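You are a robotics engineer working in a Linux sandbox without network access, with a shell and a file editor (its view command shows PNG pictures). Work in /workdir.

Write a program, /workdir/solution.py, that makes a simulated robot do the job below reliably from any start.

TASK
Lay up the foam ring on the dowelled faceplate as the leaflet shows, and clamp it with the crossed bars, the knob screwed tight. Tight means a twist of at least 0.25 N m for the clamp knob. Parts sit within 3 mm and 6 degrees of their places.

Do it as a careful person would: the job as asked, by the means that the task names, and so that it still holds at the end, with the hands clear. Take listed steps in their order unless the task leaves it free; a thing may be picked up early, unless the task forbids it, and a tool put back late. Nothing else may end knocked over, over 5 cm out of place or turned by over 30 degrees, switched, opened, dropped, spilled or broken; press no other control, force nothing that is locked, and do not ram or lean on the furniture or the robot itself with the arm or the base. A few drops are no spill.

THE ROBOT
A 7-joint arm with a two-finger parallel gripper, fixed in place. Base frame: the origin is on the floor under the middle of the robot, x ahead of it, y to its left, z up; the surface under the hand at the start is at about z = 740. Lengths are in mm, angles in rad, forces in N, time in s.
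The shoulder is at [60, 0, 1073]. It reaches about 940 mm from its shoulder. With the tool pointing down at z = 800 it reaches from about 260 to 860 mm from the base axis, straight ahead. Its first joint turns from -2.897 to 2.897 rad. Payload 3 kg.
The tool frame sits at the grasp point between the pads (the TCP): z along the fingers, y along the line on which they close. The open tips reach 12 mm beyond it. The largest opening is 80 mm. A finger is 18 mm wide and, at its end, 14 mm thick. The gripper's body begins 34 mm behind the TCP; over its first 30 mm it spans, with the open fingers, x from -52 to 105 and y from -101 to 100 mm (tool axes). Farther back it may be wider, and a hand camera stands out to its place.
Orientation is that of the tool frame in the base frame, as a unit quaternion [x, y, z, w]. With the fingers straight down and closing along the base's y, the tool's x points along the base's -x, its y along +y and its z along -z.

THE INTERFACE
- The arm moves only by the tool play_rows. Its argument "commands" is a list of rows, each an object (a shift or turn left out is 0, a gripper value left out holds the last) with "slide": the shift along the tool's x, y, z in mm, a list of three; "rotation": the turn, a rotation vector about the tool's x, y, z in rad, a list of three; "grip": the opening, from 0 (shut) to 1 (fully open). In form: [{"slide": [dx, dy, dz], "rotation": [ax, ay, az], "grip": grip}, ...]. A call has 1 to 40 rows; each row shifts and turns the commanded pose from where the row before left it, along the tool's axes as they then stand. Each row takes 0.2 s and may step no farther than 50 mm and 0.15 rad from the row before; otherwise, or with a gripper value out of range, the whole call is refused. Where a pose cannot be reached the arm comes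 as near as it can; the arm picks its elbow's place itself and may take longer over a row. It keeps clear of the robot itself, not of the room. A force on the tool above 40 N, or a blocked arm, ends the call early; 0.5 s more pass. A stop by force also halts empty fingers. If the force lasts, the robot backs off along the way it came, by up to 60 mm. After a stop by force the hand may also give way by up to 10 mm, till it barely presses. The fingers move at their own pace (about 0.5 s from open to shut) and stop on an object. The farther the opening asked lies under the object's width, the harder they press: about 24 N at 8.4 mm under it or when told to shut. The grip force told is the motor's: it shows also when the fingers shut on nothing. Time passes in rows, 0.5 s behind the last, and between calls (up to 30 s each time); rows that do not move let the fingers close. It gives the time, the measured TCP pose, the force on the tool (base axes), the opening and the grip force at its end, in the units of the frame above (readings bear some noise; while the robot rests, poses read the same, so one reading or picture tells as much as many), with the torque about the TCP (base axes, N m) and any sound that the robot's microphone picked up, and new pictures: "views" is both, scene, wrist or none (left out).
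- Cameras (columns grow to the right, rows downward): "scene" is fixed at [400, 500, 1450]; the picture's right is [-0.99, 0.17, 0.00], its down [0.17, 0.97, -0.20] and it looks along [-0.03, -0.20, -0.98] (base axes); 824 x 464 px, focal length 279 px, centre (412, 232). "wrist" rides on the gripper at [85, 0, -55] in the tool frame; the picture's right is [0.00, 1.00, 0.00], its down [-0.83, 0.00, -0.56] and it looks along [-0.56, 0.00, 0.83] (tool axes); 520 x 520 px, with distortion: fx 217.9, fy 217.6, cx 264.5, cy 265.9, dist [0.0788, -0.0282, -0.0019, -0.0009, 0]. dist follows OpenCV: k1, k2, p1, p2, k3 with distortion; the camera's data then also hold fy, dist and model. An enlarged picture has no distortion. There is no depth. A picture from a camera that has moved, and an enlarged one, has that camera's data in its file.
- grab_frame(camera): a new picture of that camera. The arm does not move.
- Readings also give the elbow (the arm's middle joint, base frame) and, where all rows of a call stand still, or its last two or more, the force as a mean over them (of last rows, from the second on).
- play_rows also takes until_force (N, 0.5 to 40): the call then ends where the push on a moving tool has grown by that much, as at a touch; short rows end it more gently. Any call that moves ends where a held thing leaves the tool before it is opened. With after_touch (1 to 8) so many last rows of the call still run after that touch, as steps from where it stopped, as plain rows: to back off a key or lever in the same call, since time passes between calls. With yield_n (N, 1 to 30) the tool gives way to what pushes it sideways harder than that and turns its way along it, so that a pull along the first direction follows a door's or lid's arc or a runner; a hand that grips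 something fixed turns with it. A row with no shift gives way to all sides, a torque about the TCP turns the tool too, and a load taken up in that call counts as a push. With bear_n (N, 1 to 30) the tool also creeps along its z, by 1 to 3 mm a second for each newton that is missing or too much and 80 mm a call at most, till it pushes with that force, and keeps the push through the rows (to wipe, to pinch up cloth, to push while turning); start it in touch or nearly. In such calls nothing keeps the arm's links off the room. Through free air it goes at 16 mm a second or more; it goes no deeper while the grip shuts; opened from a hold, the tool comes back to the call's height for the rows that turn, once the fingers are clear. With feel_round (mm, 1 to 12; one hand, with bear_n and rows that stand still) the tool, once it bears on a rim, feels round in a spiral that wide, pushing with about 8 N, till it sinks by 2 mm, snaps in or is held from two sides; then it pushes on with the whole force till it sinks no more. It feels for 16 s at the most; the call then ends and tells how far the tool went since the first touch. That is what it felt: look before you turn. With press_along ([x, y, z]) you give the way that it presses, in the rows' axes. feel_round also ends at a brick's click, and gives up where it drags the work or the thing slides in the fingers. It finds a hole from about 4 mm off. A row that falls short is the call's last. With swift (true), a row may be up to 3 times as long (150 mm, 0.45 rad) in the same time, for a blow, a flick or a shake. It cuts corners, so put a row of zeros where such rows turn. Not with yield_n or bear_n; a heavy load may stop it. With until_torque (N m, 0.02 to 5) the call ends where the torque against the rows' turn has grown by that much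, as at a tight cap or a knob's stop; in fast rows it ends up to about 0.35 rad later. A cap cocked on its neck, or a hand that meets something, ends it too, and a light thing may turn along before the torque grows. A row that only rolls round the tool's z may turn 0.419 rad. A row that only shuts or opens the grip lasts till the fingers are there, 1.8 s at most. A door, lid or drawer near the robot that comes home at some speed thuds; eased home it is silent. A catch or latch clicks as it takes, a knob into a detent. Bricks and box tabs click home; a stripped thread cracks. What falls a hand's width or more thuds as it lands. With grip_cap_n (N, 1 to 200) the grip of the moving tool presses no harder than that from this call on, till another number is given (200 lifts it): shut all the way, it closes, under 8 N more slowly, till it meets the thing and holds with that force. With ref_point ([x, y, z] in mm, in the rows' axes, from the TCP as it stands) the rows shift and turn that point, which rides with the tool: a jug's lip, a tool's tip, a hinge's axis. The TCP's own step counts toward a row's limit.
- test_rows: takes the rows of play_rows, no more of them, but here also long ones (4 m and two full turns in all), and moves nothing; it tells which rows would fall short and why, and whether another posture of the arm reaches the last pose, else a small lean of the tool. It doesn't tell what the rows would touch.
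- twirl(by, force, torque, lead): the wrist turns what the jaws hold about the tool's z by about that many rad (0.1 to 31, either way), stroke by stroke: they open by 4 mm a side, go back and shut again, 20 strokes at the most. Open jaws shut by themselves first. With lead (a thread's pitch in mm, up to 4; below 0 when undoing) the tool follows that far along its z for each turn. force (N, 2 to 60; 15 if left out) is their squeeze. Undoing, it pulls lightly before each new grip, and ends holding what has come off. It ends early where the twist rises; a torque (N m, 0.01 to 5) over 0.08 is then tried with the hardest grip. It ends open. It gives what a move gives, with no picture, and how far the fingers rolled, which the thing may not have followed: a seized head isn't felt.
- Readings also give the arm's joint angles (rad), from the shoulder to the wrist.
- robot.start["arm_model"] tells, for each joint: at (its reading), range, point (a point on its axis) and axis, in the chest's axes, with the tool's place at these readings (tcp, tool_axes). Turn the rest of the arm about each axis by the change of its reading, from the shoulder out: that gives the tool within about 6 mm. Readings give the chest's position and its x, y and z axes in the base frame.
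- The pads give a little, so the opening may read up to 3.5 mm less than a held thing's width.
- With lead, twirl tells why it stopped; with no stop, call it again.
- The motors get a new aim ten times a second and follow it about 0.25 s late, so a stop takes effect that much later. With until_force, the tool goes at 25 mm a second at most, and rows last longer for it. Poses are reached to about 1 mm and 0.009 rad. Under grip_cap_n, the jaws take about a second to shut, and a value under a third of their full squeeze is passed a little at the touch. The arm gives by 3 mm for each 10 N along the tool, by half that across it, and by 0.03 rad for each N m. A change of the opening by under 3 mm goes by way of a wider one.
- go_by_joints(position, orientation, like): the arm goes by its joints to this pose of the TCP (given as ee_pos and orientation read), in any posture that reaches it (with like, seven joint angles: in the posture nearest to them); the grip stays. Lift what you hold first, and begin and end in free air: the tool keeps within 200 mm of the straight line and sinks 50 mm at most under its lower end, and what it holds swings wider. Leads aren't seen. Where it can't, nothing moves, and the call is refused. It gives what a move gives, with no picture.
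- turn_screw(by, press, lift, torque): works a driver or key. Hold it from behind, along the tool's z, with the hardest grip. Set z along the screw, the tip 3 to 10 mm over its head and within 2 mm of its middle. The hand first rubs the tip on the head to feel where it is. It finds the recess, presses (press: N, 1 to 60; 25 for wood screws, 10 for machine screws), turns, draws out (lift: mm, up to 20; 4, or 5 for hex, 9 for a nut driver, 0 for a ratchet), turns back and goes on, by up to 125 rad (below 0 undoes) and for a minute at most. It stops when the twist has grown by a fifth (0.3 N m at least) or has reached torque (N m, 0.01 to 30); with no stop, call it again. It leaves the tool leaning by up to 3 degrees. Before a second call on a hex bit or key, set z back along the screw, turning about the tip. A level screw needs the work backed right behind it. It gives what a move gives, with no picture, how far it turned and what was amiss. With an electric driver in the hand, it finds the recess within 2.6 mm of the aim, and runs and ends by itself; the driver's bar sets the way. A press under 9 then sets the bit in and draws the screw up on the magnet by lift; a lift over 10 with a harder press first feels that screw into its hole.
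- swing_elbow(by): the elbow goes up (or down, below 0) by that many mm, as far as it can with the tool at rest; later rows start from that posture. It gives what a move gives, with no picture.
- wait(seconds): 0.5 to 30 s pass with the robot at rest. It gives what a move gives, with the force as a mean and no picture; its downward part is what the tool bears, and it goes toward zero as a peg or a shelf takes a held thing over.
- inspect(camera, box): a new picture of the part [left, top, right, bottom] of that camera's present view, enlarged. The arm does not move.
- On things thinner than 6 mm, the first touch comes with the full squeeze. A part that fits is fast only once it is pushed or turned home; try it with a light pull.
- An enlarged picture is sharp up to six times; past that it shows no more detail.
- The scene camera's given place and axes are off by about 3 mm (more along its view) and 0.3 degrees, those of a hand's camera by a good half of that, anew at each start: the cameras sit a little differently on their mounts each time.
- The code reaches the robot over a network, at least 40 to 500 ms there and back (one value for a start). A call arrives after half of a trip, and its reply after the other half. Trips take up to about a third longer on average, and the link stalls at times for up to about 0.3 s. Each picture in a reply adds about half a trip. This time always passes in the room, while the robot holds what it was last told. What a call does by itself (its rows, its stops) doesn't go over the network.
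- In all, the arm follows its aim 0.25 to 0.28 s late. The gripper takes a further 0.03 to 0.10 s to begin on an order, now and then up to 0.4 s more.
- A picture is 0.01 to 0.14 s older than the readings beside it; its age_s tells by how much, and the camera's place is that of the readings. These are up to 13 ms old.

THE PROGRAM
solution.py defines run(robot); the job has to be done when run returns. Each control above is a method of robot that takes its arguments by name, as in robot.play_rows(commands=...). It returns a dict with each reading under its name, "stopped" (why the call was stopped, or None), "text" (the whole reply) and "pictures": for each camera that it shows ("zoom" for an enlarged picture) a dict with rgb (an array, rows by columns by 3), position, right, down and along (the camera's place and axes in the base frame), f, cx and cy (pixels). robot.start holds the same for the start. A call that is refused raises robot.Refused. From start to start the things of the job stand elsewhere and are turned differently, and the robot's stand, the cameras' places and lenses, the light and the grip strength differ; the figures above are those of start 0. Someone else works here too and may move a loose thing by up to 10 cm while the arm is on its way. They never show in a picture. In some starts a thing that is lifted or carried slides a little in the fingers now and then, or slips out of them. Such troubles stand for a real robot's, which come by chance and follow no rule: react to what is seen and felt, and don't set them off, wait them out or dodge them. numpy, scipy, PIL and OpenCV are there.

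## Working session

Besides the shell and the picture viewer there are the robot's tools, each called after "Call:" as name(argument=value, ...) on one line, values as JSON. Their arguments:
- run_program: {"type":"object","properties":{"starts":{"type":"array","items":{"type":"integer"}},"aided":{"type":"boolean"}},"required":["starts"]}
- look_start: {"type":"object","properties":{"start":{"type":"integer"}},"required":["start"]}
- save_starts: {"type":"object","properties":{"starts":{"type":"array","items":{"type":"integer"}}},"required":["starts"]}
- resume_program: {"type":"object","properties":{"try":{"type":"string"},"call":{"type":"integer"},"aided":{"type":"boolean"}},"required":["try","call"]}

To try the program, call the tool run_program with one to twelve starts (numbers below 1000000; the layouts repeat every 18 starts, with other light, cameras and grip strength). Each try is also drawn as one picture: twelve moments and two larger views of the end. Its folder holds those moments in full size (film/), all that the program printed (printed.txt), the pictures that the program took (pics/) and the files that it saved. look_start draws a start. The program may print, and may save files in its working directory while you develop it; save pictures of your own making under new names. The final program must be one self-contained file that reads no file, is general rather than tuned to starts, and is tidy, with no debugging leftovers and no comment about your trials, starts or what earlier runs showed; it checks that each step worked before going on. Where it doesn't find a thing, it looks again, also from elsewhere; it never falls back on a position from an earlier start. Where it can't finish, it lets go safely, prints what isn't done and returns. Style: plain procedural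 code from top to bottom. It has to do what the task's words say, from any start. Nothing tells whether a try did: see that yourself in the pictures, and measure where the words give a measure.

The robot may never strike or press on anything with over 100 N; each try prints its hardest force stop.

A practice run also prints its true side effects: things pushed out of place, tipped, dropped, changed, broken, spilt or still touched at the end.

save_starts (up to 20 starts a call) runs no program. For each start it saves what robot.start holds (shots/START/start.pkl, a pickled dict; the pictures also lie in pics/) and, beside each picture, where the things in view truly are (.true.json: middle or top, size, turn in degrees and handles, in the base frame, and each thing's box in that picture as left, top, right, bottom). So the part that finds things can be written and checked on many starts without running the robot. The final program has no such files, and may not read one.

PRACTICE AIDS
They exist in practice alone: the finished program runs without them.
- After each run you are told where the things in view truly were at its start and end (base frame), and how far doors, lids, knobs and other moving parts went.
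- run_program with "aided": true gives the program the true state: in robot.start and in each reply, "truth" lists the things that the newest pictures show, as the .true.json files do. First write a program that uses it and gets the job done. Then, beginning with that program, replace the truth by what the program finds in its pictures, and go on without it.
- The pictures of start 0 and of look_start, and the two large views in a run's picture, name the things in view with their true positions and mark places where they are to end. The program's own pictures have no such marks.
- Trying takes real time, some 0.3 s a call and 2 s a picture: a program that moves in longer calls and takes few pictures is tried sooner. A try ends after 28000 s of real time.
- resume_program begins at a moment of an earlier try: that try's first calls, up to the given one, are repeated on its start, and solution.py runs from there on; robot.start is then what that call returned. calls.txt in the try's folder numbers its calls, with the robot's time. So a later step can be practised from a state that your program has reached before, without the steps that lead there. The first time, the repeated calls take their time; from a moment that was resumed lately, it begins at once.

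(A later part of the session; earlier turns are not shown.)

Call:
run_program(starts=[150,151,152,153,154,155,156,157,158,159,160,161])

```text
start 150: the program ran to its end; ended at 864 s after 429 calls; force stops 0; side effects: none; picture: runs/055_start150/film.png
truly, at the start (base frame, mm): green foam segment middle [525.0, 28.0, 752.0], turned -54.0 degrees; green foam segment middle [889.0, 153.0, 752.0], turned 162.0 degrees; green foam segment middle [200.0, -440.0, 752.0], turned -41.0 degrees; green foam segment middle [409.0, -384.0, 752.0], turned 133.0 degrees; cream foam segment middle [587.0, 92.0, 752.0], turned -43.0 degrees; cream foam segment middle [693.0, -22.0, 752.0], turned -138.0 degrees; cream foam segment middle [248.0, -217.0, 752.0], turned 150.0 degrees; cream foam segment middle [322.0, -424.0, 752.0], turned 143.0 degrees; pink foam segment middle [647.0, 149.0, 752.0], turned -45.0 degrees; pink foam segment middle [730.0, -131.0, 752.0], turned -150.0 degrees; pink foam segment middle [95.0, -304.0, 752.0], turned 41.0 degrees; pink foam segment middle [422.0, -581.0, 752.0], turned 54.0 degrees; centre prop middle [542.0, -306.0, 777.0], turned 137.0 degrees; plain clamp bar middle [771.0, 131.0, 750.0], turned -43.0 degrees; blue clamp bar middle [74.0, -511.0, 750.0], turned 169.0 degrees; thick washer middle [619.0, -242.0, 745.0], turned -20.0 degrees
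truly, at the end (base frame, mm): green foam segment middle [369.0, -149.0, 774.0], turned 90.0 degrees; green foam segment middle [446.0, -72.0, 774.0], turned 0.0 degrees; green foam segment middle [446.0, -225.0, 774.0], turned 180.0 degrees; green foam segment middle [523.0, -148.0, 774.0], turned -90.0 degrees; cream foam segment middle [393.0, -95.0, 799.0], turned 45.0 degrees; cream foam segment middle [392.0, -201.0, 799.0], turned 135.0 degrees; cream foam segment middle [498.0, -201.0, 799.0], turned -135.0 degrees; cream foam segment middle [499.0, -95.0, 799.0], turned -45.0 degrees; pink foam segment middle [372.0, -148.0, 824.0], turned 90.0 degrees; pink foam segment middle [445.0, -222.0, 824.0], turned 180.0 degrees; pink foam segment middle [446.0, -76.0, 824.0], turned 0.0 degrees; pink foam segment middle [519.0, -148.0, 824.0], turned -90.0 degrees; centre prop middle [445.0, -148.0, 799.0], turned -179.0 degrees; plain clamp bar middle [444.0, -149.0, 847.0], turned -135.0 degrees; blue clamp bar middle [445.0, -148.0, 847.0], turned 135.0 degrees; thick washer middle [445.0, -148.0, 862.0], turned -20.0 degrees
The ring is laid up and clamped tight.

start 151: the program ran to its end; ended at 836 s after 412 calls; force stops 0; side effects: none; picture: runs/055_start151/film.png
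truly, at the start (base frame, mm): green foam segment middle [326.0, 443.0, 752.0], turned 3.0 degrees; green foam segment middle [592.0, 545.0, 752.0], turned -16.0 degrees; green foam segment middle [363.0, -106.0, 752.0], turned 174.0 degrees; green foam segment middle [536.0, 78.0, 752.0], turned 173.0 degrees; cream foam segment middle [343.0, 530.0, 752.0], turned -1.0 degrees; cream foam segment middle [533.0, 694.0, 752.0], turned -10.0 degrees; cream foam segment middle [329.0, 77.0, 752.0], turned 180.0 degrees; cream foam segment middle [553.0, -12.0, 752.0], turned -177.0 degrees; pink foam segment middle [335.0, 643.0, 752.0], turned -30.0 degrees; pink foam segment middle [519.0, 440.0, 752.0], turned -7.0 degrees; pink foam segment middle [310.0, -9.0, 752.0], turned 2.0 degrees; pink foam segment middle [560.0, -134.0, 752.0], turned -160.0 degrees; centre prop middle [578.0, 233.0, 777.0], turned 5.0 degrees; plain clamp bar middle [360.0, 793.0, 750.0], turned -174.0 degrees; blue clamp bar middle [400.0, -248.0, 750.0], turned -10.0 degrees; thick washer middle [575.0, 299.0, 745.0], turned 86.0 degrees
truly, at the end (base frame, mm): green foam segment middle [365.0, 206.0, 774.0], turned 135.0 degrees; green foam segment middle [365.0, 315.0, 774.0], turned 45.0 degrees; green foam segment middle [474.0, 314.0, 774.0], turned -45.0 degrees; green foam segment middle [475.0, 205.0, 774.0], turned -135.0 degrees; cream foam segment middle [345.0, 260.0, 799.0], turned 90.0 degrees; cream foam segment middle [420.0, 186.0, 799.0], turned 180.0 degrees; cream foam segment middle [495.0, 261.0, 799.0], turned -90.0 degrees; cream foam segment middle [420.0, 335.0, 799.0], turned 0.0 degrees; pink foam segment middle [472.0, 312.0, 824.0], turned -45.0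 degrees; pink foam segment middle [368.0, 311.0, 824.0], turned 45.0 degrees; pink foam segment middle [368.0, 208.0, 824.0], turned 135.0 degrees; pink foam segment middle [472.0, 208.0, 824.0], turned -135.0 degrees; centre prop middle [421.0, 260.0, 799.0], turned 52.0 degrees; plain clamp bar middle [420.0, 261.0, 847.0], turned 90.0 degrees; blue clamp bar middle [420.0, 261.0, 847.0], turned 0.0 degrees; thick washer middle [420.0, 260.0, 862.0], turned -47.0 degrees
The ring is laid up and clamped tight.

start 152: the program ran to its end; ended at 857 s after 436 calls; force stops 0; side effects: none; picture: runs/055_start152/film.png
truly, at the start (base frame, mm): green foam segment middle [366.0, 483.0, 752.0], turned -3.0 degrees; green foam segment middle [560.0, 585.0, 752.0], turned 4.0 degrees; green foam segment middle [312.0, -139.0, 752.0], turned 114.0 degrees; green foam segment middle [514.0, 126.0, 752.0], turned 175.0 degrees; cream foam segment middle [350.0, 580.0, 752.0], turned 2.0 degrees; cream foam segment middle [570.0, 680.0, 752.0], turned 2.0 degrees; cream foam segment middle [325.0, 126.0, 752.0], turned -177.0 degrees; cream foam segment middle [553.0, 31.0, 752.0], turned -177.0 degrees; pink foam segment middle [346.0, 668.0, 752.0], turned -3.0 degrees; pink foam segment middle [551.0, 486.0, 752.0], turned 4.0 degrees; pink foam segment middle [325.0, 17.0, 752.0], turned -170.0 degrees; pink foam segment middle [581.0, -60.0, 752.0], turned -172.0 degrees; centre prop middle [590.0, 333.0, 777.0], turned -64.0 degrees; plain clamp bar middle [454.0, 788.0, 750.0], turned -13.0 degrees; blue clamp bar middle [460.0, -213.0, 750.0], turned -64.0 degrees; thick washer middle [640.0, 128.0, 745.0], turned 84.0 degrees
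truly, at the end (base frame, mm): green foam segment middle [366.0, 255.0, 774.0], turned 135.0 degrees; green foam segment middle [366.0, 364.0, 774.0], turned 45.0 degrees; green foam segment middle [475.0, 255.0, 774.0], turned -135.0 degrees; green foam segment middle [474.0, 364.0, 774.0], turned -45.0 degrees; cream foam segment middle [421.0, 385.0, 799.0], turned 1.0 degrees; cream foam segment middle [495.0, 310.0, 799.0], turned -90.0 degrees; cream foam segment middle [345.0, 310.0, 799.0], turned 90.0 degrees; cream foam segment middle [420.0, 235.0, 799.0], turned -180.0 degrees; pink foam segment middle [368.0, 258.0, 824.0], turned 135.0 degrees; pink foam segment middle [368.0, 362.0, 824.0], turned 45.0 degrees; pink foam segment middle [472.0, 258.0, 824.0], turned -135.0 degrees; pink foam segment middle [472.0, 362.0, 824.0], turned -45.0 degrees; centre prop middle [420.0, 310.0, 799.0], turned -17.0 degrees; plain clamp bar middle [420.0, 310.0, 847.0], turned -90.0 degrees; blue clamp bar middle [421.0, 310.0, 847.0], turned 180.0 degrees; thick washer middle [421.0, 310.0, 862.0], turned 175.0 degrees
The ring is laid up and clamped tight.

start 153: the program ran to its end; ended at 1023 s after 495 calls; force stops 0; side effects: none; picture: runs/055_start153/film.png
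truly, at the start (base frame, mm): green foam segment middle [327.0, 391.0, 752.0], turned 53.0 degrees; green foam segment middle [391.0, 578.0, 752.0], turned 43.0 degrees; green foam segment middle [736.0, -31.0, 752.0], turned -145.0 degrees; green foam segment middle [718.0, 251.0, 752.0], turned -136.0 degrees; cream foam segment middle [252.0, 468.0, 752.0], turned 51.0 degrees; cream foam segment middle [375.0, 685.0, 752.0], turned -132.0 degrees; cream foam segment middle [584.0, 139.0, 752.0], turned -136.0 degrees; cream foam segment middle [793.0, 189.0, 752.0], turned -128.0 degrees; pink foam segment middle [92.0, 666.0, 752.0], turned -165.0 degrees; pink foam segment middle [463.0, 517.0, 752.0], turned 57.0 degrees; pink foam segment middle [657.0, 75.0, 752.0], turned -132.0 degrees; pink foam segment middle [870.0, 107.0, 752.0], turned -115.0 degrees; centre prop middle [636.0, 472.0, 777.0], turned -124.0 degrees; plain clamp bar middle [222.0, 636.0, 750.0], turned 42.0 degrees; blue clamp bar middle [920.0, -38.0, 750.0], turned 73.0 degrees; thick washer middle [553.0, 583.0, 745.0], turned 36.0 degrees
truly, at the end (base frame, mm): green foam segment middle [424.0, 304.0, 774.0], turned 90.0 degrees; green foam segment middle [580.0, 304.0, 774.0], turned -90.0 degrees; green foam segment middle [503.0, 227.0, 774.0], turned -180.0 degrees; green foam segment middle [502.0, 382.0, 774.0], turned 0.0 degrees; cream foam segment middle [449.0, 358.0, 799.0], turned 45.0 degrees; cream foam segment middle [449.0, 250.0, 799.0], turned 135.0 degrees; cream foam segment middle [556.0, 251.0, 799.0], turned -135.0 degrees; cream foam segment middle [555.0, 356.0, 799.0], turned -45.0 degrees; pink foam segment middle [502.0, 377.0, 824.0], turned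 0.0 degrees; pink foam segment middle [429.0, 304.0, 824.0], turned 90.0 degrees; pink foam segment middle [502.0, 230.0, 824.0], turned 180.0 degrees; pink foam segment middle [575.0, 304.0, 824.0], turned -90.0 degrees; centre prop middle [503.0, 304.0, 799.0], turned -34.0 degrees; plain clamp bar middle [502.0, 304.0, 847.0], turned 135.0 degrees; blue clamp bar middle [502.0, 304.0, 847.0], turned 45.0 degrees; thick washer middle [502.0, 304.0, 862.0], turned 81.0 degrees
The ring is laid up and clamped tight.

start 154: the program ran to its end; ended at 805 s after 400 calls; force stops 0; side effects: none; picture: runs/055_start154/film.png
truly, at the start (base frame, mm): green foam segment middle [248.0, 460.0, 752.0], turned 47.0 degrees; green foam segment middle [321.0, 648.0, 752.0], turned 43.0 degrees; green foam segment middle [654.0, 53.0, 752.0], turned -124.0 degrees; green foam segment middle [671.0, 348.0, 752.0], turned 52.0 degrees; cream foam segment middle [158.0, 532.0, 752.0], turned 41.0 degrees; cream foam segment middle [266.0, 714.0, 752.0], turned 43.0 degrees; cream foam segment middle [547.0, 222.0, 752.0], turned -135.0 degrees; cream foam segment middle [742.0, 269.0, 752.0], turned -131.0 degrees; pink foam segment middle [21.0, 606.0, 752.0], turned -49.0 degrees; pink foam segment middle [370.0, 576.0, 752.0], turned 49.0 degrees; pink foam segment middle [571.0, 136.0, 752.0], turned -134.0 degrees; pink foam segment middle [746.0, -45.0, 752.0], turned 62.0 degrees; centre prop middle [413.0, 722.0, 777.0], turned 83.0 degrees; plain clamp bar middle [93.0, 740.0, 750.0], turned 95.0 degrees; blue clamp bar middle [880.0, 138.0, 750.0], turned -5.0 degrees; thick washer middle [534.0, 561.0, 745.0], turned 37.0 degrees
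truly, at the end (base frame, mm): green foam segment middle [354.0, 374.0, 774.0], turned 90.0 degrees; green foam segment middle [508.0, 375.0, 774.0], turned -90.0 degrees; green foam segment middle [431.0, 298.0, 774.0], turned 179.0 degrees; cream foam segment middle [379.0, 322.0, 799.0], turned 135.0 degrees; cream foam segment middle [379.0, 427.0, 799.0], turned 44.0 degrees; cream foam segment middle [485.0, 428.0, 799.0], turned -45.0 degrees; cream foam segment middle [484.0, 321.0, 799.0], turned -135.0 degrees; pink foam segment middle [431.0, 301.0, 824.0], turned 180.0 degrees; pink foam segment middle [431.0, 448.0, 824.0], turned 0.0 degrees; pink foam segment middle [505.0, 375.0, 824.0], turned -90.0 degrees; pink foam segment middle [358.0, 375.0, 824.0], turned 90.0 degrees; centre prop middle [432.0, 374.0, 799.0], turned 172.0 degrees; plain clamp bar middle [432.0, 374.0, 847.0], turned 135.0 degrees; blue clamp bar middle [432.0, 374.0, 847.0], turned -135.0 degrees; thick washer middle [431.0, 375.0, 862.0], turned 82.0 degrees; clamp knob middle [431.0, 375.0, 881.0], turned 159.0 degrees
The ring is laid up and clamped tight.

start 155: the program ran to its end; ended at 873 s after 439 calls; force stops 0; side effects: none; picture: runs/055_start155/film.png
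truly, at the start (base frame, mm): green foam segment middle [561.0, 49.0, 752.0], turned -48.0 degrees; green foam segment middle [754.0, -2.0, 752.0], turned -47.0 degrees; green foam segment middle [181.0, -314.0, 752.0], turned 136.0 degrees; green foam segment middle [458.0, -333.0, 752.0], turned 135.0 degrees; cream foam segment middle [636.0, 128.0, 752.0], turned -42.0 degrees; cream foam segment middle [845.0, 39.0, 752.0], turned -51.0 degrees; cream foam segment middle [317.0, -199.0, 752.0], turned 141.0 degrees; cream foam segment middle [371.0, -385.0, 752.0], turned 134.0 degrees; pink foam segment middle [679.0, 210.0, 752.0], turned -40.0 degrees; pink foam segment middle [699.0, -82.0, 752.0], turned -46.0 degrees; pink foam segment middle [247.0, -259.0, 752.0], turned 138.0 degrees; pink foam segment middle [309.0, -435.0, 752.0], turned 138.0 degrees; centre prop middle [627.0, -197.0, 777.0], turned -17.0 degrees; plain clamp bar middle [892.0, 155.0, 750.0], turned 107.0 degrees; blue clamp bar middle [134.0, -476.0, 750.0], turned 24.0 degrees; thick washer middle [554.0, -318.0, 745.0], turned -137.0 degrees
truly, at the end (base frame, mm): green foam segment middle [481.0, -36.0, 774.0], turned -1.0 degrees; green foam segment middle [557.0, -113.0, 774.0], turned -90.0 degrees; green foam segment middle [480.0, -190.0, 774.0], turned 180.0 degrees; green foam segment middle [404.0, -113.0, 774.0], turned 90.0 degrees; cream foam segment middle [427.0, -166.0, 799.0], turned 135.0 degrees; cream foam segment middle [533.0, -166.0, 799.0], turned -135.0 degrees; cream foam segment middle [428.0, -60.0, 799.0], turned 45.0 degrees; cream foam segment middle [534.0, -60.0, 799.0], turned -45.0 degrees; pink foam segment middle [407.0, -113.0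, 824.0], turned 90.0 degrees; pink foam segment middle [481.0, -40.0, 824.0], turned 0.0 degrees; pink foam segment middle [481.0, -186.0, 824.0], turned 180.0 degrees; pink foam segment middle [554.0, -113.0, 824.0], turned -90.0 degrees; centre prop middle [481.0, -113.0, 799.0], turned -106.0 degrees; plain clamp bar middle [481.0, -113.0, 847.0], turned 45.0 degrees; blue clamp bar middle [482.0, -113.0, 847.0], turned -45.0 degrees; thick washer middle [481.0, -113.0, 862.0], turned 178.0 degrees
The ring is laid up and clamped tight.

start 156: the program ran to its end; ended at 1649 s after 778 calls; force stops 0; side effects: none; picture: runs/055_start156/film.png
truly, at the start (base frame, mm): green foam segment middle [488.0, -336.0, 752.0], turned -91.0 degrees; green foam segment middle [580.0, -532.0, 752.0], turned -88.0 degrees; green foam segment middle [-47.0, -354.0, 752.0], turned 90.0 degrees; green foam segment middle [136.0, -522.0, 752.0], turned 88.0 degrees; cream foam segment middle [593.0, -353.0, 752.0], turned -96.0 degrees; cream foam segment middle [662.0, -535.0, 752.0], turned -92.0 degrees; cream foam segment middle [129.0, -321.0, 752.0], turned 92.0 degrees; cream foam segment middle [40.0, -535.0, 752.0], turned 89.0 degrees; pink foam segment middle [825.0, -405.0, 752.0], turned -86.0 degrees; pink foam segment middle [496.0, -535.0, 752.0], turned -92.0 degrees; pink foam segment middle [41.0, -345.0, 752.0], turned 91.0 degrees; pink foam segment middle [-51.0, -576.0, 752.0], turned -77.0 degrees; centre prop middle [413.0, -650.0, 777.0], turned 174.0 degrees; plain clamp bar middle [743.0, -471.0, 750.0], turned -88.0 degrees; blue clamp bar middle [-200.0, -404.0, 750.0], turned -164.0 degrees; thick washer middle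 [397.0, -583.0, 745.0], turned 106.0 degrees
truly, at the end (base frame, mm): green foam segment middle [365.0, -366.0, 774.0], turned -45.0 degrees; green foam segment middle [255.0, -475.0, 774.0], turned 135.0 degrees; green foam segment middle [255.0, -365.0, 774.0], turned 45.0 degrees; green foam segment middle [365.0, -475.0, 774.0], turned -135.0 degrees; cream foam segment middle [385.0, -420.0, 799.0], turned -90.0 degrees; cream foam segment middle [310.0, -344.0, 799.0], turned 1.0 degrees; cream foam segment middle [309.0, -495.0, 799.0], turned -179.0 degrees; cream foam segment middle [234.0, -420.0, 799.0], turned 90.0 degrees; pink foam segment middle [258.0, -471.0, 824.0], turned 135.0 degrees; pink foam segment middle [362.0, -368.0, 824.0], turned -45.0 degrees; pink foam segment middle [362.0, -472.0, 824.0], turned -135.0 degrees; pink foam segment middle [258.0, -368.0, 824.0], turned 45.0 degrees; centre prop middle [310.0, -419.0, 799.0], turned -96.0 degrees; plain clamp bar middle [311.0, -420.0, 847.0], turned 180.0 degrees; blue clamp bar middle [310.0, -420.0, 847.0], turned 90.0 degrees; thick washer middle [310.0, -420.0, 862.0], turned -12.0 degrees
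The ring is laid up and clamped tight.

start 157: the program ran to its end; ended at 1001 s after 496 calls; force stops 0; side effects: none; picture: runs/055_start157/film.png
truly, at the start (base frame, mm): green foam segment middle [172.0, 444.0, 752.0], turned 50.0 degrees; green foam segment middle [247.0, 650.0, 752.0], turned 45.0 degrees; green foam segment middle [622.0, 73.0, 752.0], turned -113.0 degrees; green foam segment middle [574.0, 335.0, 752.0], turned -127.0 degrees; cream foam segment middle [42.0, 505.0, 752.0], turned 129.0 degrees; cream foam segment middle [101.0, 628.0, 752.0], turned 43.0 degrees; cream foam segment middle [439.0, 211.0, 752.0], turned -134.0 degrees; cream foam segment middle [681.0, 289.0, 752.0], turned -133.0 degrees; pink foam segment middle [23.0, 785.0, 752.0], turned 47.0 degrees; pink foam segment middle [310.0, 579.0, 752.0], turned 40.0 degrees; pink foam segment middle [489.0, 127.0, 752.0], turned -138.0 degrees; pink foam segment middle [780.0, 221.0, 752.0], turned 50.0 degrees; centre prop middle [336.0, 744.0, 777.0], turned 87.0 degrees; plain clamp bar middle [67.0, 696.0, 750.0], turned 45.0 degrees; blue clamp bar middle [773.0, 25.0, 750.0], turned -152.0 degrees; thick washer middle [432.0, 539.0, 745.0], turned -174.0 degrees
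truly, at the end (base frame, mm): green foam segment middle [361.0, 297.0, 774.0], turned 180.0 degrees; green foam segment middle [284.0, 375.0, 774.0], turned 90.0 degrees; green foam segment middle [360.0, 452.0, 774.0], turned 0.0 degrees; green foam segment middle [437.0, 375.0, 774.0], turned -90.0 degrees; cream foam segment middle [308.0, 322.0, 799.0], turned 135.0 degrees; cream foam segment middle [414.0, 428.0, 799.0], turned -45.0 degrees; cream foam segment middle [413.0, 322.0, 799.0], turned -135.0 degrees; cream foam segment middle [307.0, 428.0, 799.0], turned 45.0 degrees; pink foam segment middle [434.0, 375.0, 824.0], turned -90.0 degrees; pink foam segment middle [288.0, 375.0, 824.0], turned 90.0 degrees; pink foam segment middle [361.0, 448.0, 824.0], turned 0.0 degrees; pink foam segment middle [361.0, 301.0, 824.0], turned 180.0 degrees; centre prop middle [361.0, 375.0, 799.0], turned -41.0 degrees; plain clamp bar middle [361.0, 374.0, 847.0], turned 135.0 degrees; blue clamp bar middle [361.0, 374.0, 847.0], turned -135.0 degrees; thick washer middle [361.0, 374.0, 862.0], turned 51.0 degrees
The ring is laid up and clamped tight.

start 158: the program ran to its end; ended at 445 s after 229 calls; force stops 0; side effects: none; picture: runs/055_start158/film.png
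truly, at the start (base frame, mm): green foam segment middle [332.0, 441.0, 752.0], turned 8.0 degrees; green foam segment middle [635.0, 586.0, 752.0], turned 14.0 degrees; green foam segment middle [372.0, -192.0, 752.0], turned 172.0 degrees; green foam segment middle [523.0, 77.0, 752.0], turned -179.0 degrees; cream foam segment middle [349.0, 541.0, 752.0], turned 2.0 degrees; cream foam segment middle [442.0, 790.0, 752.0], turned 11.0 degrees; cream foam segment middle [346.0, 71.0, 752.0], turned -167.0 degrees; cream foam segment middle [535.0, -10.0, 752.0], turned 179.0 degrees; pink foam segment middle [346.0, 625.0, 752.0], turned 4.0 degrees; pink foam segment middle [545.0, 476.0, 752.0], turned -9.0 degrees; pink foam segment middle [357.0, -31.0, 752.0], turned -172.0 degrees; pink foam segment middle [598.0, -104.0, 752.0], turned 169.0 degrees; centre prop middle [674.0, 1.0, 777.0], turned 117.0 degrees; plain clamp bar middle [474.0, 694.0, 750.0], turned -1.0 degrees; blue clamp bar middle [598.0, -241.0, 750.0], turned -148.0 degrees; thick washer middle [602.0, 201.0, 745.0], turned -126.0 degrees
truly, at the end (base frame, mm): green foam segment middle [366.0, 206.0, 774.0], turned 135.0 degrees; green foam segment middle [366.0, 315.0, 774.0], turned 45.0 degrees; green foam segment middle [475.0, 315.0, 774.0], turned -45.0 degrees; green foam segment middle [475.0, 205.0, 774.0], turned -135.0 degrees; cream foam segment middle [420.0, 335.0, 799.0], turned 0.0 degrees; cream foam segment middle [531.0, 833.0, 752.0], turned 13.0 degrees; cream foam segment middle [495.0, 260.0, 799.0], turned -90.0 degrees; cream foam segment middle [345.0, 261.0, 799.0], turned 90.0 degrees; pink foam segment middle [346.0, 625.0, 752.0], turned 4.0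 degrees; pink foam segment middle [545.0, 476.0, 752.0], turned -9.0 degrees; pink foam segment middle [357.0, -31.0, 752.0], turned -172.0 degrees; pink foam segment middle [598.0, -104.0, 752.0], turned 169.0 degrees; centre prop middle [420.0, 260.0, 799.0], turned -153.0 degrees; plain clamp bar middle [474.0, 694.0, 750.0], turned -1.0 degrees; blue clamp bar middle [598.0, -241.0, 750.0], turned -148.0 degrees; thick washer middle [602.0, 201.0, 745.0], turned -126.0 degrees
Not done: cream, pink, pink, pink, pink, plain, blue, washer, knob

start 159: the program ran to its end; ended at 865 s after 423 calls; force stops 0; side effects: none; picture: runs/055_start159/film.png
truly, at the start (base frame, mm): green foam segment middle [326.0, 438.0, 752.0], turned 3.0 degrees; green foam segment middle [544.0, 527.0, 752.0], turned -4.0 degrees; green foam segment middle [377.0, -173.0, 752.0], turned 85.0 degrees; green foam segment middle [536.0, 84.0, 752.0], turned -178.0 degrees; cream foam segment middle [356.0, 539.0, 752.0], turned 4.0 degrees; cream foam segment middle [597.0, 631.0, 752.0], turned -17.0 degrees; cream foam segment middle [359.0, 79.0, 752.0], turned 169.0 degrees; cream foam segment middle [537.0, -19.0, 752.0], turned 179.0 degrees; pink foam segment middle [333.0, 631.0, 752.0], turned 3.0 degrees; pink foam segment middle [520.0, 443.0, 752.0], turned 1.0 degrees; pink foam segment middle [325.0, -22.0, 752.0], turned 175.0 degrees; pink foam segment middle [591.0, -104.0, 752.0], turned -172.0 degrees; centre prop middle [586.0, 349.0, 777.0], turned -179.0 degrees; plain clamp bar middle [393.0, 702.0, 750.0], turned -179.0 degrees; blue clamp bar middle [485.0, -257.0, 750.0], turned 67.0 degrees; thick washer middle [616.0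, 291.0, 745.0], turned -129.0 degrees
truly, at the end (base frame, mm): green foam segment middle [365.0, 206.0, 774.0], turned 135.0 degrees; green foam segment middle [474.0, 315.0, 774.0], turned -45.0 degrees; green foam segment middle [365.0, 315.0, 774.0], turned 45.0 degrees; green foam segment middle [474.0, 205.0, 774.0], turned -135.0 degrees; cream foam segment middle [420.0, 336.0, 799.0], turned 0.0 degrees; cream foam segment middle [495.0, 260.0, 799.0], turned -90.0 degrees; cream foam segment middle [419.0, 185.0, 799.0], turned 180.0 degrees; cream foam segment middle [345.0, 260.0, 799.0], turned 90.0 degrees; pink foam segment middle [368.0, 312.0, 824.0], turned 45.0 degrees; pink foam segment middle [368.0, 208.0, 824.0], turned 135.0 degrees; pink foam segment middle [472.0, 208.0, 824.0], turned -135.0 degrees; pink foam segment middle [472.0, 312.0, 824.0], turned -45.0 degrees; centre prop middle [419.0, 260.0, 799.0], turned -92.0 degrees; plain clamp bar middle [419.0, 260.0, 847.0], turned 90.0 degrees; blue clamp bar middle [420.0, 259.0, 847.0], turned 0.0 degrees; thick washer middle [421.0, 260.0, 862.0], turned 96.0 degrees
The ring is laid up and clamped tight.

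start 160: the program ran to its end; ended at 1158 s after 460 calls; force stops 0; side effects: none; picture: runs/055_start160/film.png
truly, at the start (base frame, mm): green foam segment middle [615.0, 151.0, 752.0], turned -47.0 degrees; green foam segment middle [814.0, 67.0, 752.0], turned -44.0 degrees; green foam segment middle [246.0, -245.0, 752.0], turned 134.0 degrees; green foam segment middle [505.0, -258.0, 752.0], turned 138.0 degrees; cream foam segment middle [693.0, 198.0, 752.0], turned -43.0 degrees; cream foam segment middle [886.0, 125.0, 752.0], turned -45.0 degrees; cream foam segment middle [385.0, -129.0, 752.0], turned 145.0 degrees; cream foam segment middle [427.0, -309.0, 752.0], turned 131.0 degrees; pink foam segment middle [745.0, 258.0, 752.0], turned -47.0 degrees; pink foam segment middle [778.0, -22.0, 752.0], turned -52.0 degrees; pink foam segment middle [313.0, -182.0, 752.0], turned 136.0 degrees; pink foam segment middle [397.0, -458.0, 752.0], turned 113.0 degrees; centre prop middle [724.0, -97.0, 777.0], turned -138.0 degrees; plain clamp bar middle [902.0, 244.0, 750.0], turned -64.0 degrees; blue clamp bar middle [163.0, -350.0, 750.0], turned -90.0 degrees; thick washer middle [636.0, -176.0, 745.0], turned 134.0 degrees
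truly, at the end (base frame, mm): green foam segment middle [474.0, -42.0, 774.0], turned 90.0 degrees; green foam segment middle [551.0, 35.0, 774.0], turned 0.0 degrees; green foam segment middle [551.0, -119.0, 774.0], turned 180.0 degrees; green foam segment middle [629.0, -42.0, 774.0], turned -90.0 degrees; cream foam segment middle [604.0, -96.0, 799.0], turned -135.0 degrees; cream foam segment middle [498.0, 11.0, 799.0], turned 45.0 degrees; cream foam segment middle [605.0, 11.0, 799.0], turned -45.0 degrees; cream foam segment middle [498.0, -95.0, 799.0], turned 135.0 degrees; pink foam segment middle [478.0, -42.0, 824.0], turned 90.0 degrees; pink foam segment middle [625.0, -42.0, 824.0], turned -90.0 degrees; pink foam segment middle [551.0, 31.0, 824.0], turned 0.0 degrees; pink foam segment middle [551.0, -115.0, 824.0], turned 180.0 degrees; centre prop middle [552.0, -42.0, 799.0], turned -94.0 degrees; plain clamp bar middle [551.0, -42.0, 847.0], turned -135.0 degrees; blue clamp bar middle [550.0, -42.0, 847.0], turned 135.0 degrees; thick washer middle [551.0, -42.0, 862.0], turned 45.0 degrees
The ring is laid up and clamped tight.

start 161: the program ran to its end; ended at 919 s after 459 calls; force stops 0; side effects: none; picture: runs/055_start161/film.png
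truly, at the start (base frame, mm): green foam segment middle [251.0, 367.0, 752.0], turned 46.0 degrees; green foam segment middle [321.0, 578.0, 752.0], turned 43.0 degrees; green foam segment middle [691.0, 4.0, 752.0], turned -150.0 degrees; green foam segment middle [647.0, 251.0, 752.0], turned -136.0 degrees; cream foam segment middle [191.0, 445.0, 752.0], turned 47.0 degrees; cream foam segment middle [282.0, 725.0, 752.0], turned 152.0 degrees; cream foam segment middle [513.0, 134.0, 752.0], turned -141.0 degrees; cream foam segment middle [704.0, 188.0, 752.0], turned -134.0 degrees; pink foam segment middle [134.0, 509.0, 752.0], turned 49.0 degrees; pink foam segment middle [401.0, 507.0, 752.0], turned 44.0 degrees; pink foam segment middle [571.0, 65.0, 752.0], turned -134.0 degrees; pink foam segment middle [800.0, 144.0, 752.0], turned -148.0 degrees; centre prop middle [577.0, 454.0, 777.0], turned -36.0 degrees; plain clamp bar middle [63.0, 661.0, 750.0], turned -66.0 degrees; blue clamp bar middle [804.0, -30.0, 750.0], turned 38.0 degrees; thick washer middle [405.0, 676.0, 745.0], turned -148.0 degrees
truly, at the end (base frame, mm): green foam segment middle [354.0, 304.0, 774.0], turned 90.0 degrees; green foam segment middle [432.0, 381.0, 774.0], turned 0.0 degrees; green foam segment middle [432.0, 227.0, 774.0], turned -180.0 degrees; green foam segment middle [509.0, 304.0, 774.0], turned -90.0 degrees; cream foam segment middle [379.0, 357.0, 799.0], turned 45.0 degrees; cream foam segment middle [379.0, 251.0, 799.0], turned 135.0 degrees; cream foam segment middle [485.0, 357.0, 799.0], turned -45.0 degrees; cream foam segment middle [485.0, 252.0, 799.0], turned -135.0 degrees; pink foam segment middle [432.0, 377.0, 824.0], turned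 0.0 degrees; pink foam segment middle [358.0, 304.0, 824.0], turned 90.0 degrees; pink foam segment middle [505.0, 304.0, 824.0], turned -90.0 degrees; pink foam segment middle [432.0, 231.0, 824.0], turned 180.0 degrees; plain clamp bar middle [432.0, 303.0, 847.0], turned -45.0 degrees; blue clamp bar middle [432.0, 304.0, 847.0], turned 45.0 degrees; thick washer middle [432.0, 303.0, 862.0], turned -59.0 degrees; clamp knob middle [431.0, 304.0, 881.0], turned 34.0 degrees
The ring is laid up and clamped tight.
```

```bash
cd /workdir; md5sum solution.py final_v3.py lib.py; ls runs | tail -15; ls runs/055* | head -60
```

```text
b383851e53677370d8b54f66f8947422  solution.py
b383851e53677370d8b54f66f8947422  final_v3.py
b383851e53677370d8b54f66f8947422  lib.py
054_start12
054_start148
054_start6
055_start150
055_start151
055_start152
055_start153
055_start154
055_start155
055_start156
055_start157
055_start158
055_start159
055_start160
055_start161
runs/055_start150:
calls.txt
film
film.png
pics
printed.txt
solution.py

runs/055_start151:
calls.txt
film
film.png
pics
printed.txt
solution.py

runs/055_start152:
calls.txt
film
film.png
pics
printed.txt
solution.py

runs/055_start153:
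calls.txt
film
film.png
pics
printed.txt
solution.py

runs/055_start154:
calls.txt
film
film.png
pics
printed.txt
solution.py

runs/055_start155:
calls.txt
film
film.png
pics
printed.txt
solution.py

runs/055_start156:
calls.txt
film
film.png
pics
printed.txt
solution.py

runs/055_start157:
calls.txt
film
film.png
```

View /workdir/runs/055_start158/film.png

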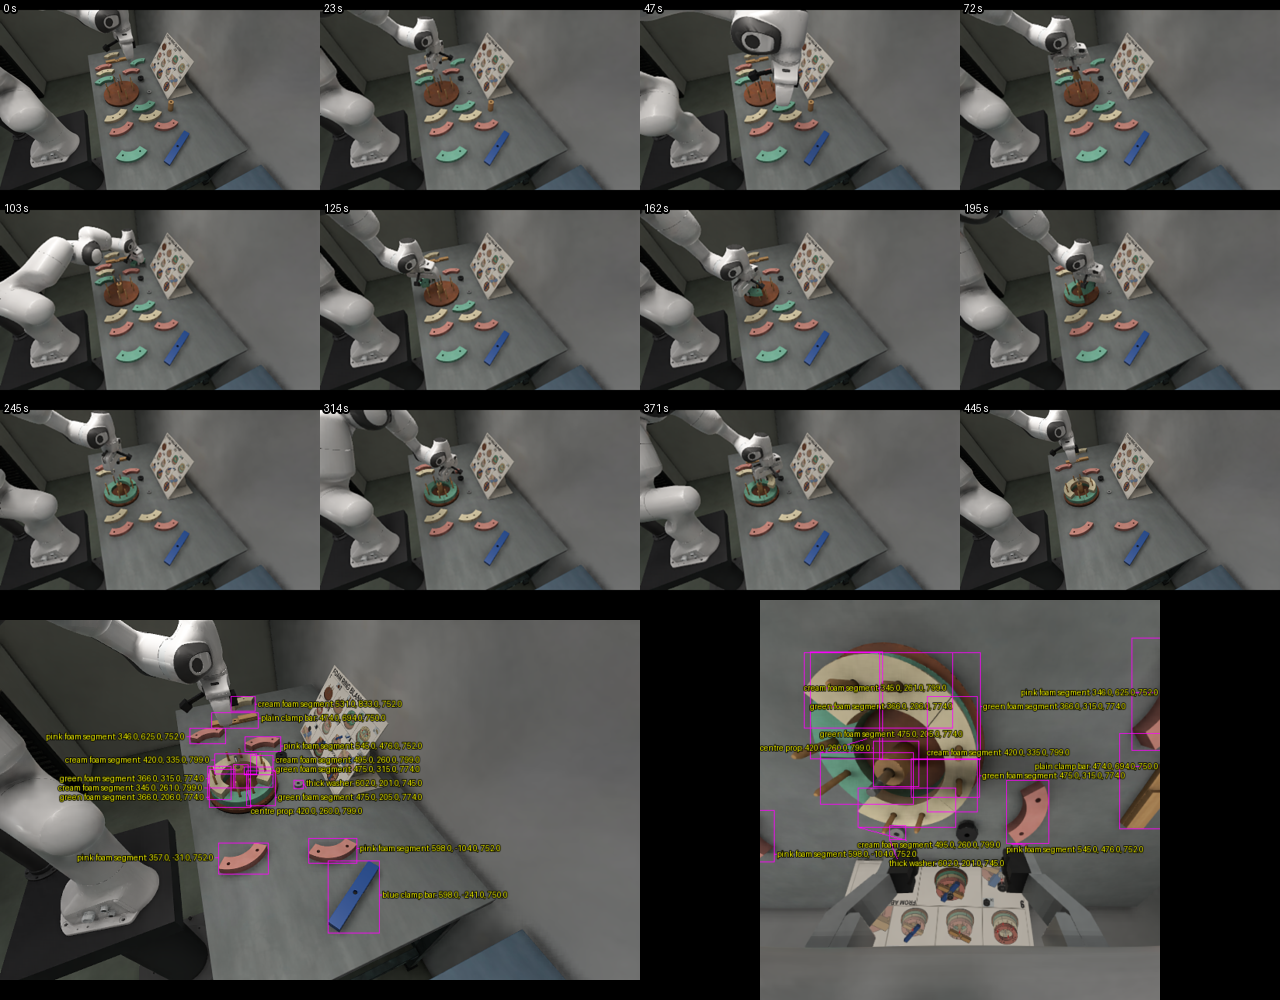

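```bash
cd /workdir; cat runs/055_start158/printed.txt; tail -60 runs/055_start158/calls.txt | cut -c1-220; ls runs/055_start158/pics | tail -30; ls runs/055_start158/film
```

```text
Not done: cream, pink, pink, pink, pink, plain, blue, washer, knob
170 355.9 s play_rows
171 359.9 s play_rows
172 360.1 s inspect
173 361.7 s play_rows
174 363.6 s play_rows
175 364.6 s play_rows
176 365.5 s play_rows
177 366.5 s play_rows
178 368.5 s play_rows
179 370.9 s play_rows
180 372.1 s play_rows
181 373.3 s play_rows
182 374.7 s play_rows
183 374.9 s inspect
184 376.1 s play_rows
185 380.3 s play_rows
186 380.5 s inspect
187 382.8 s play_rows
188 384.9 s play_rows
189 386.3 s play_rows
190 387.9 s play_rows
191 388.2 s inspect
192 389.9 s play_rows
193 394.4 s play_rows
194 394.6 s inspect
195 396.2 s play_rows
196 397.4 s play_rows
197 398.3 s play_rows
198 399.3 s play_rows
199 400.3 s play_rows
200 401.3 s play_rows
201 402.3 s play_rows
202 403.3 s play_rows
203 405.3 s play_rows
204 407.7 s play_rows
205 408.9 s play_rows
206 410.1 s play_rows
207 411.4 s play_rows
208 411.7 s inspect
209 412.9 s play_rows
210 417.4 s play_rows
211 417.7 s inspect
212 419.8 s play_rows
213 422.0 s play_rows
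214 423.4 s play_rows
215 425.1 s play_rows
216 425.3 s inspect
217 427.3 s play_rows
218 430.2 s play_rows
219 430.5 s inspect
220 432.1 s play_rows
221 433.2 s play_rows
222 434.2 s play_rows
223 436.4 s play_rows
224 438.8 s play_rows
225 440.4 s play_rows
226 441.6 s play_rows
227 442.9 s play_rows
228 443.2 s inspect
229 444.8 s play_rows
188_zoom.json
188_zoom.png
191_zoom.json
191_zoom.png
195_zoom.json
195_zoom.png
197_zoom.json
197_zoom.png
203_zoom.json
203_zoom.png
206_zoom.json
206_zoom.png
218_zoom.json
218_zoom.png
221_zoom.json
221_zoom.png
226_zoom.json
226_zoom.png
230_zoom.json
230_zoom.png
244_zoom.json
244_zoom.png
248_zoom.json
248_zoom.png
253_zoom.json
253_zoom.png
256_zoom.json
256_zoom.png
266_zoom.json
266_zoom.png
00_0s.png
01_23s.png
02_47s.png
03_72s.png
04_103s.png
05_125s.png
06_162s.png
07_195s.png
08_245s.png
09_314s.png
10_371s.png
11_445s.png
```

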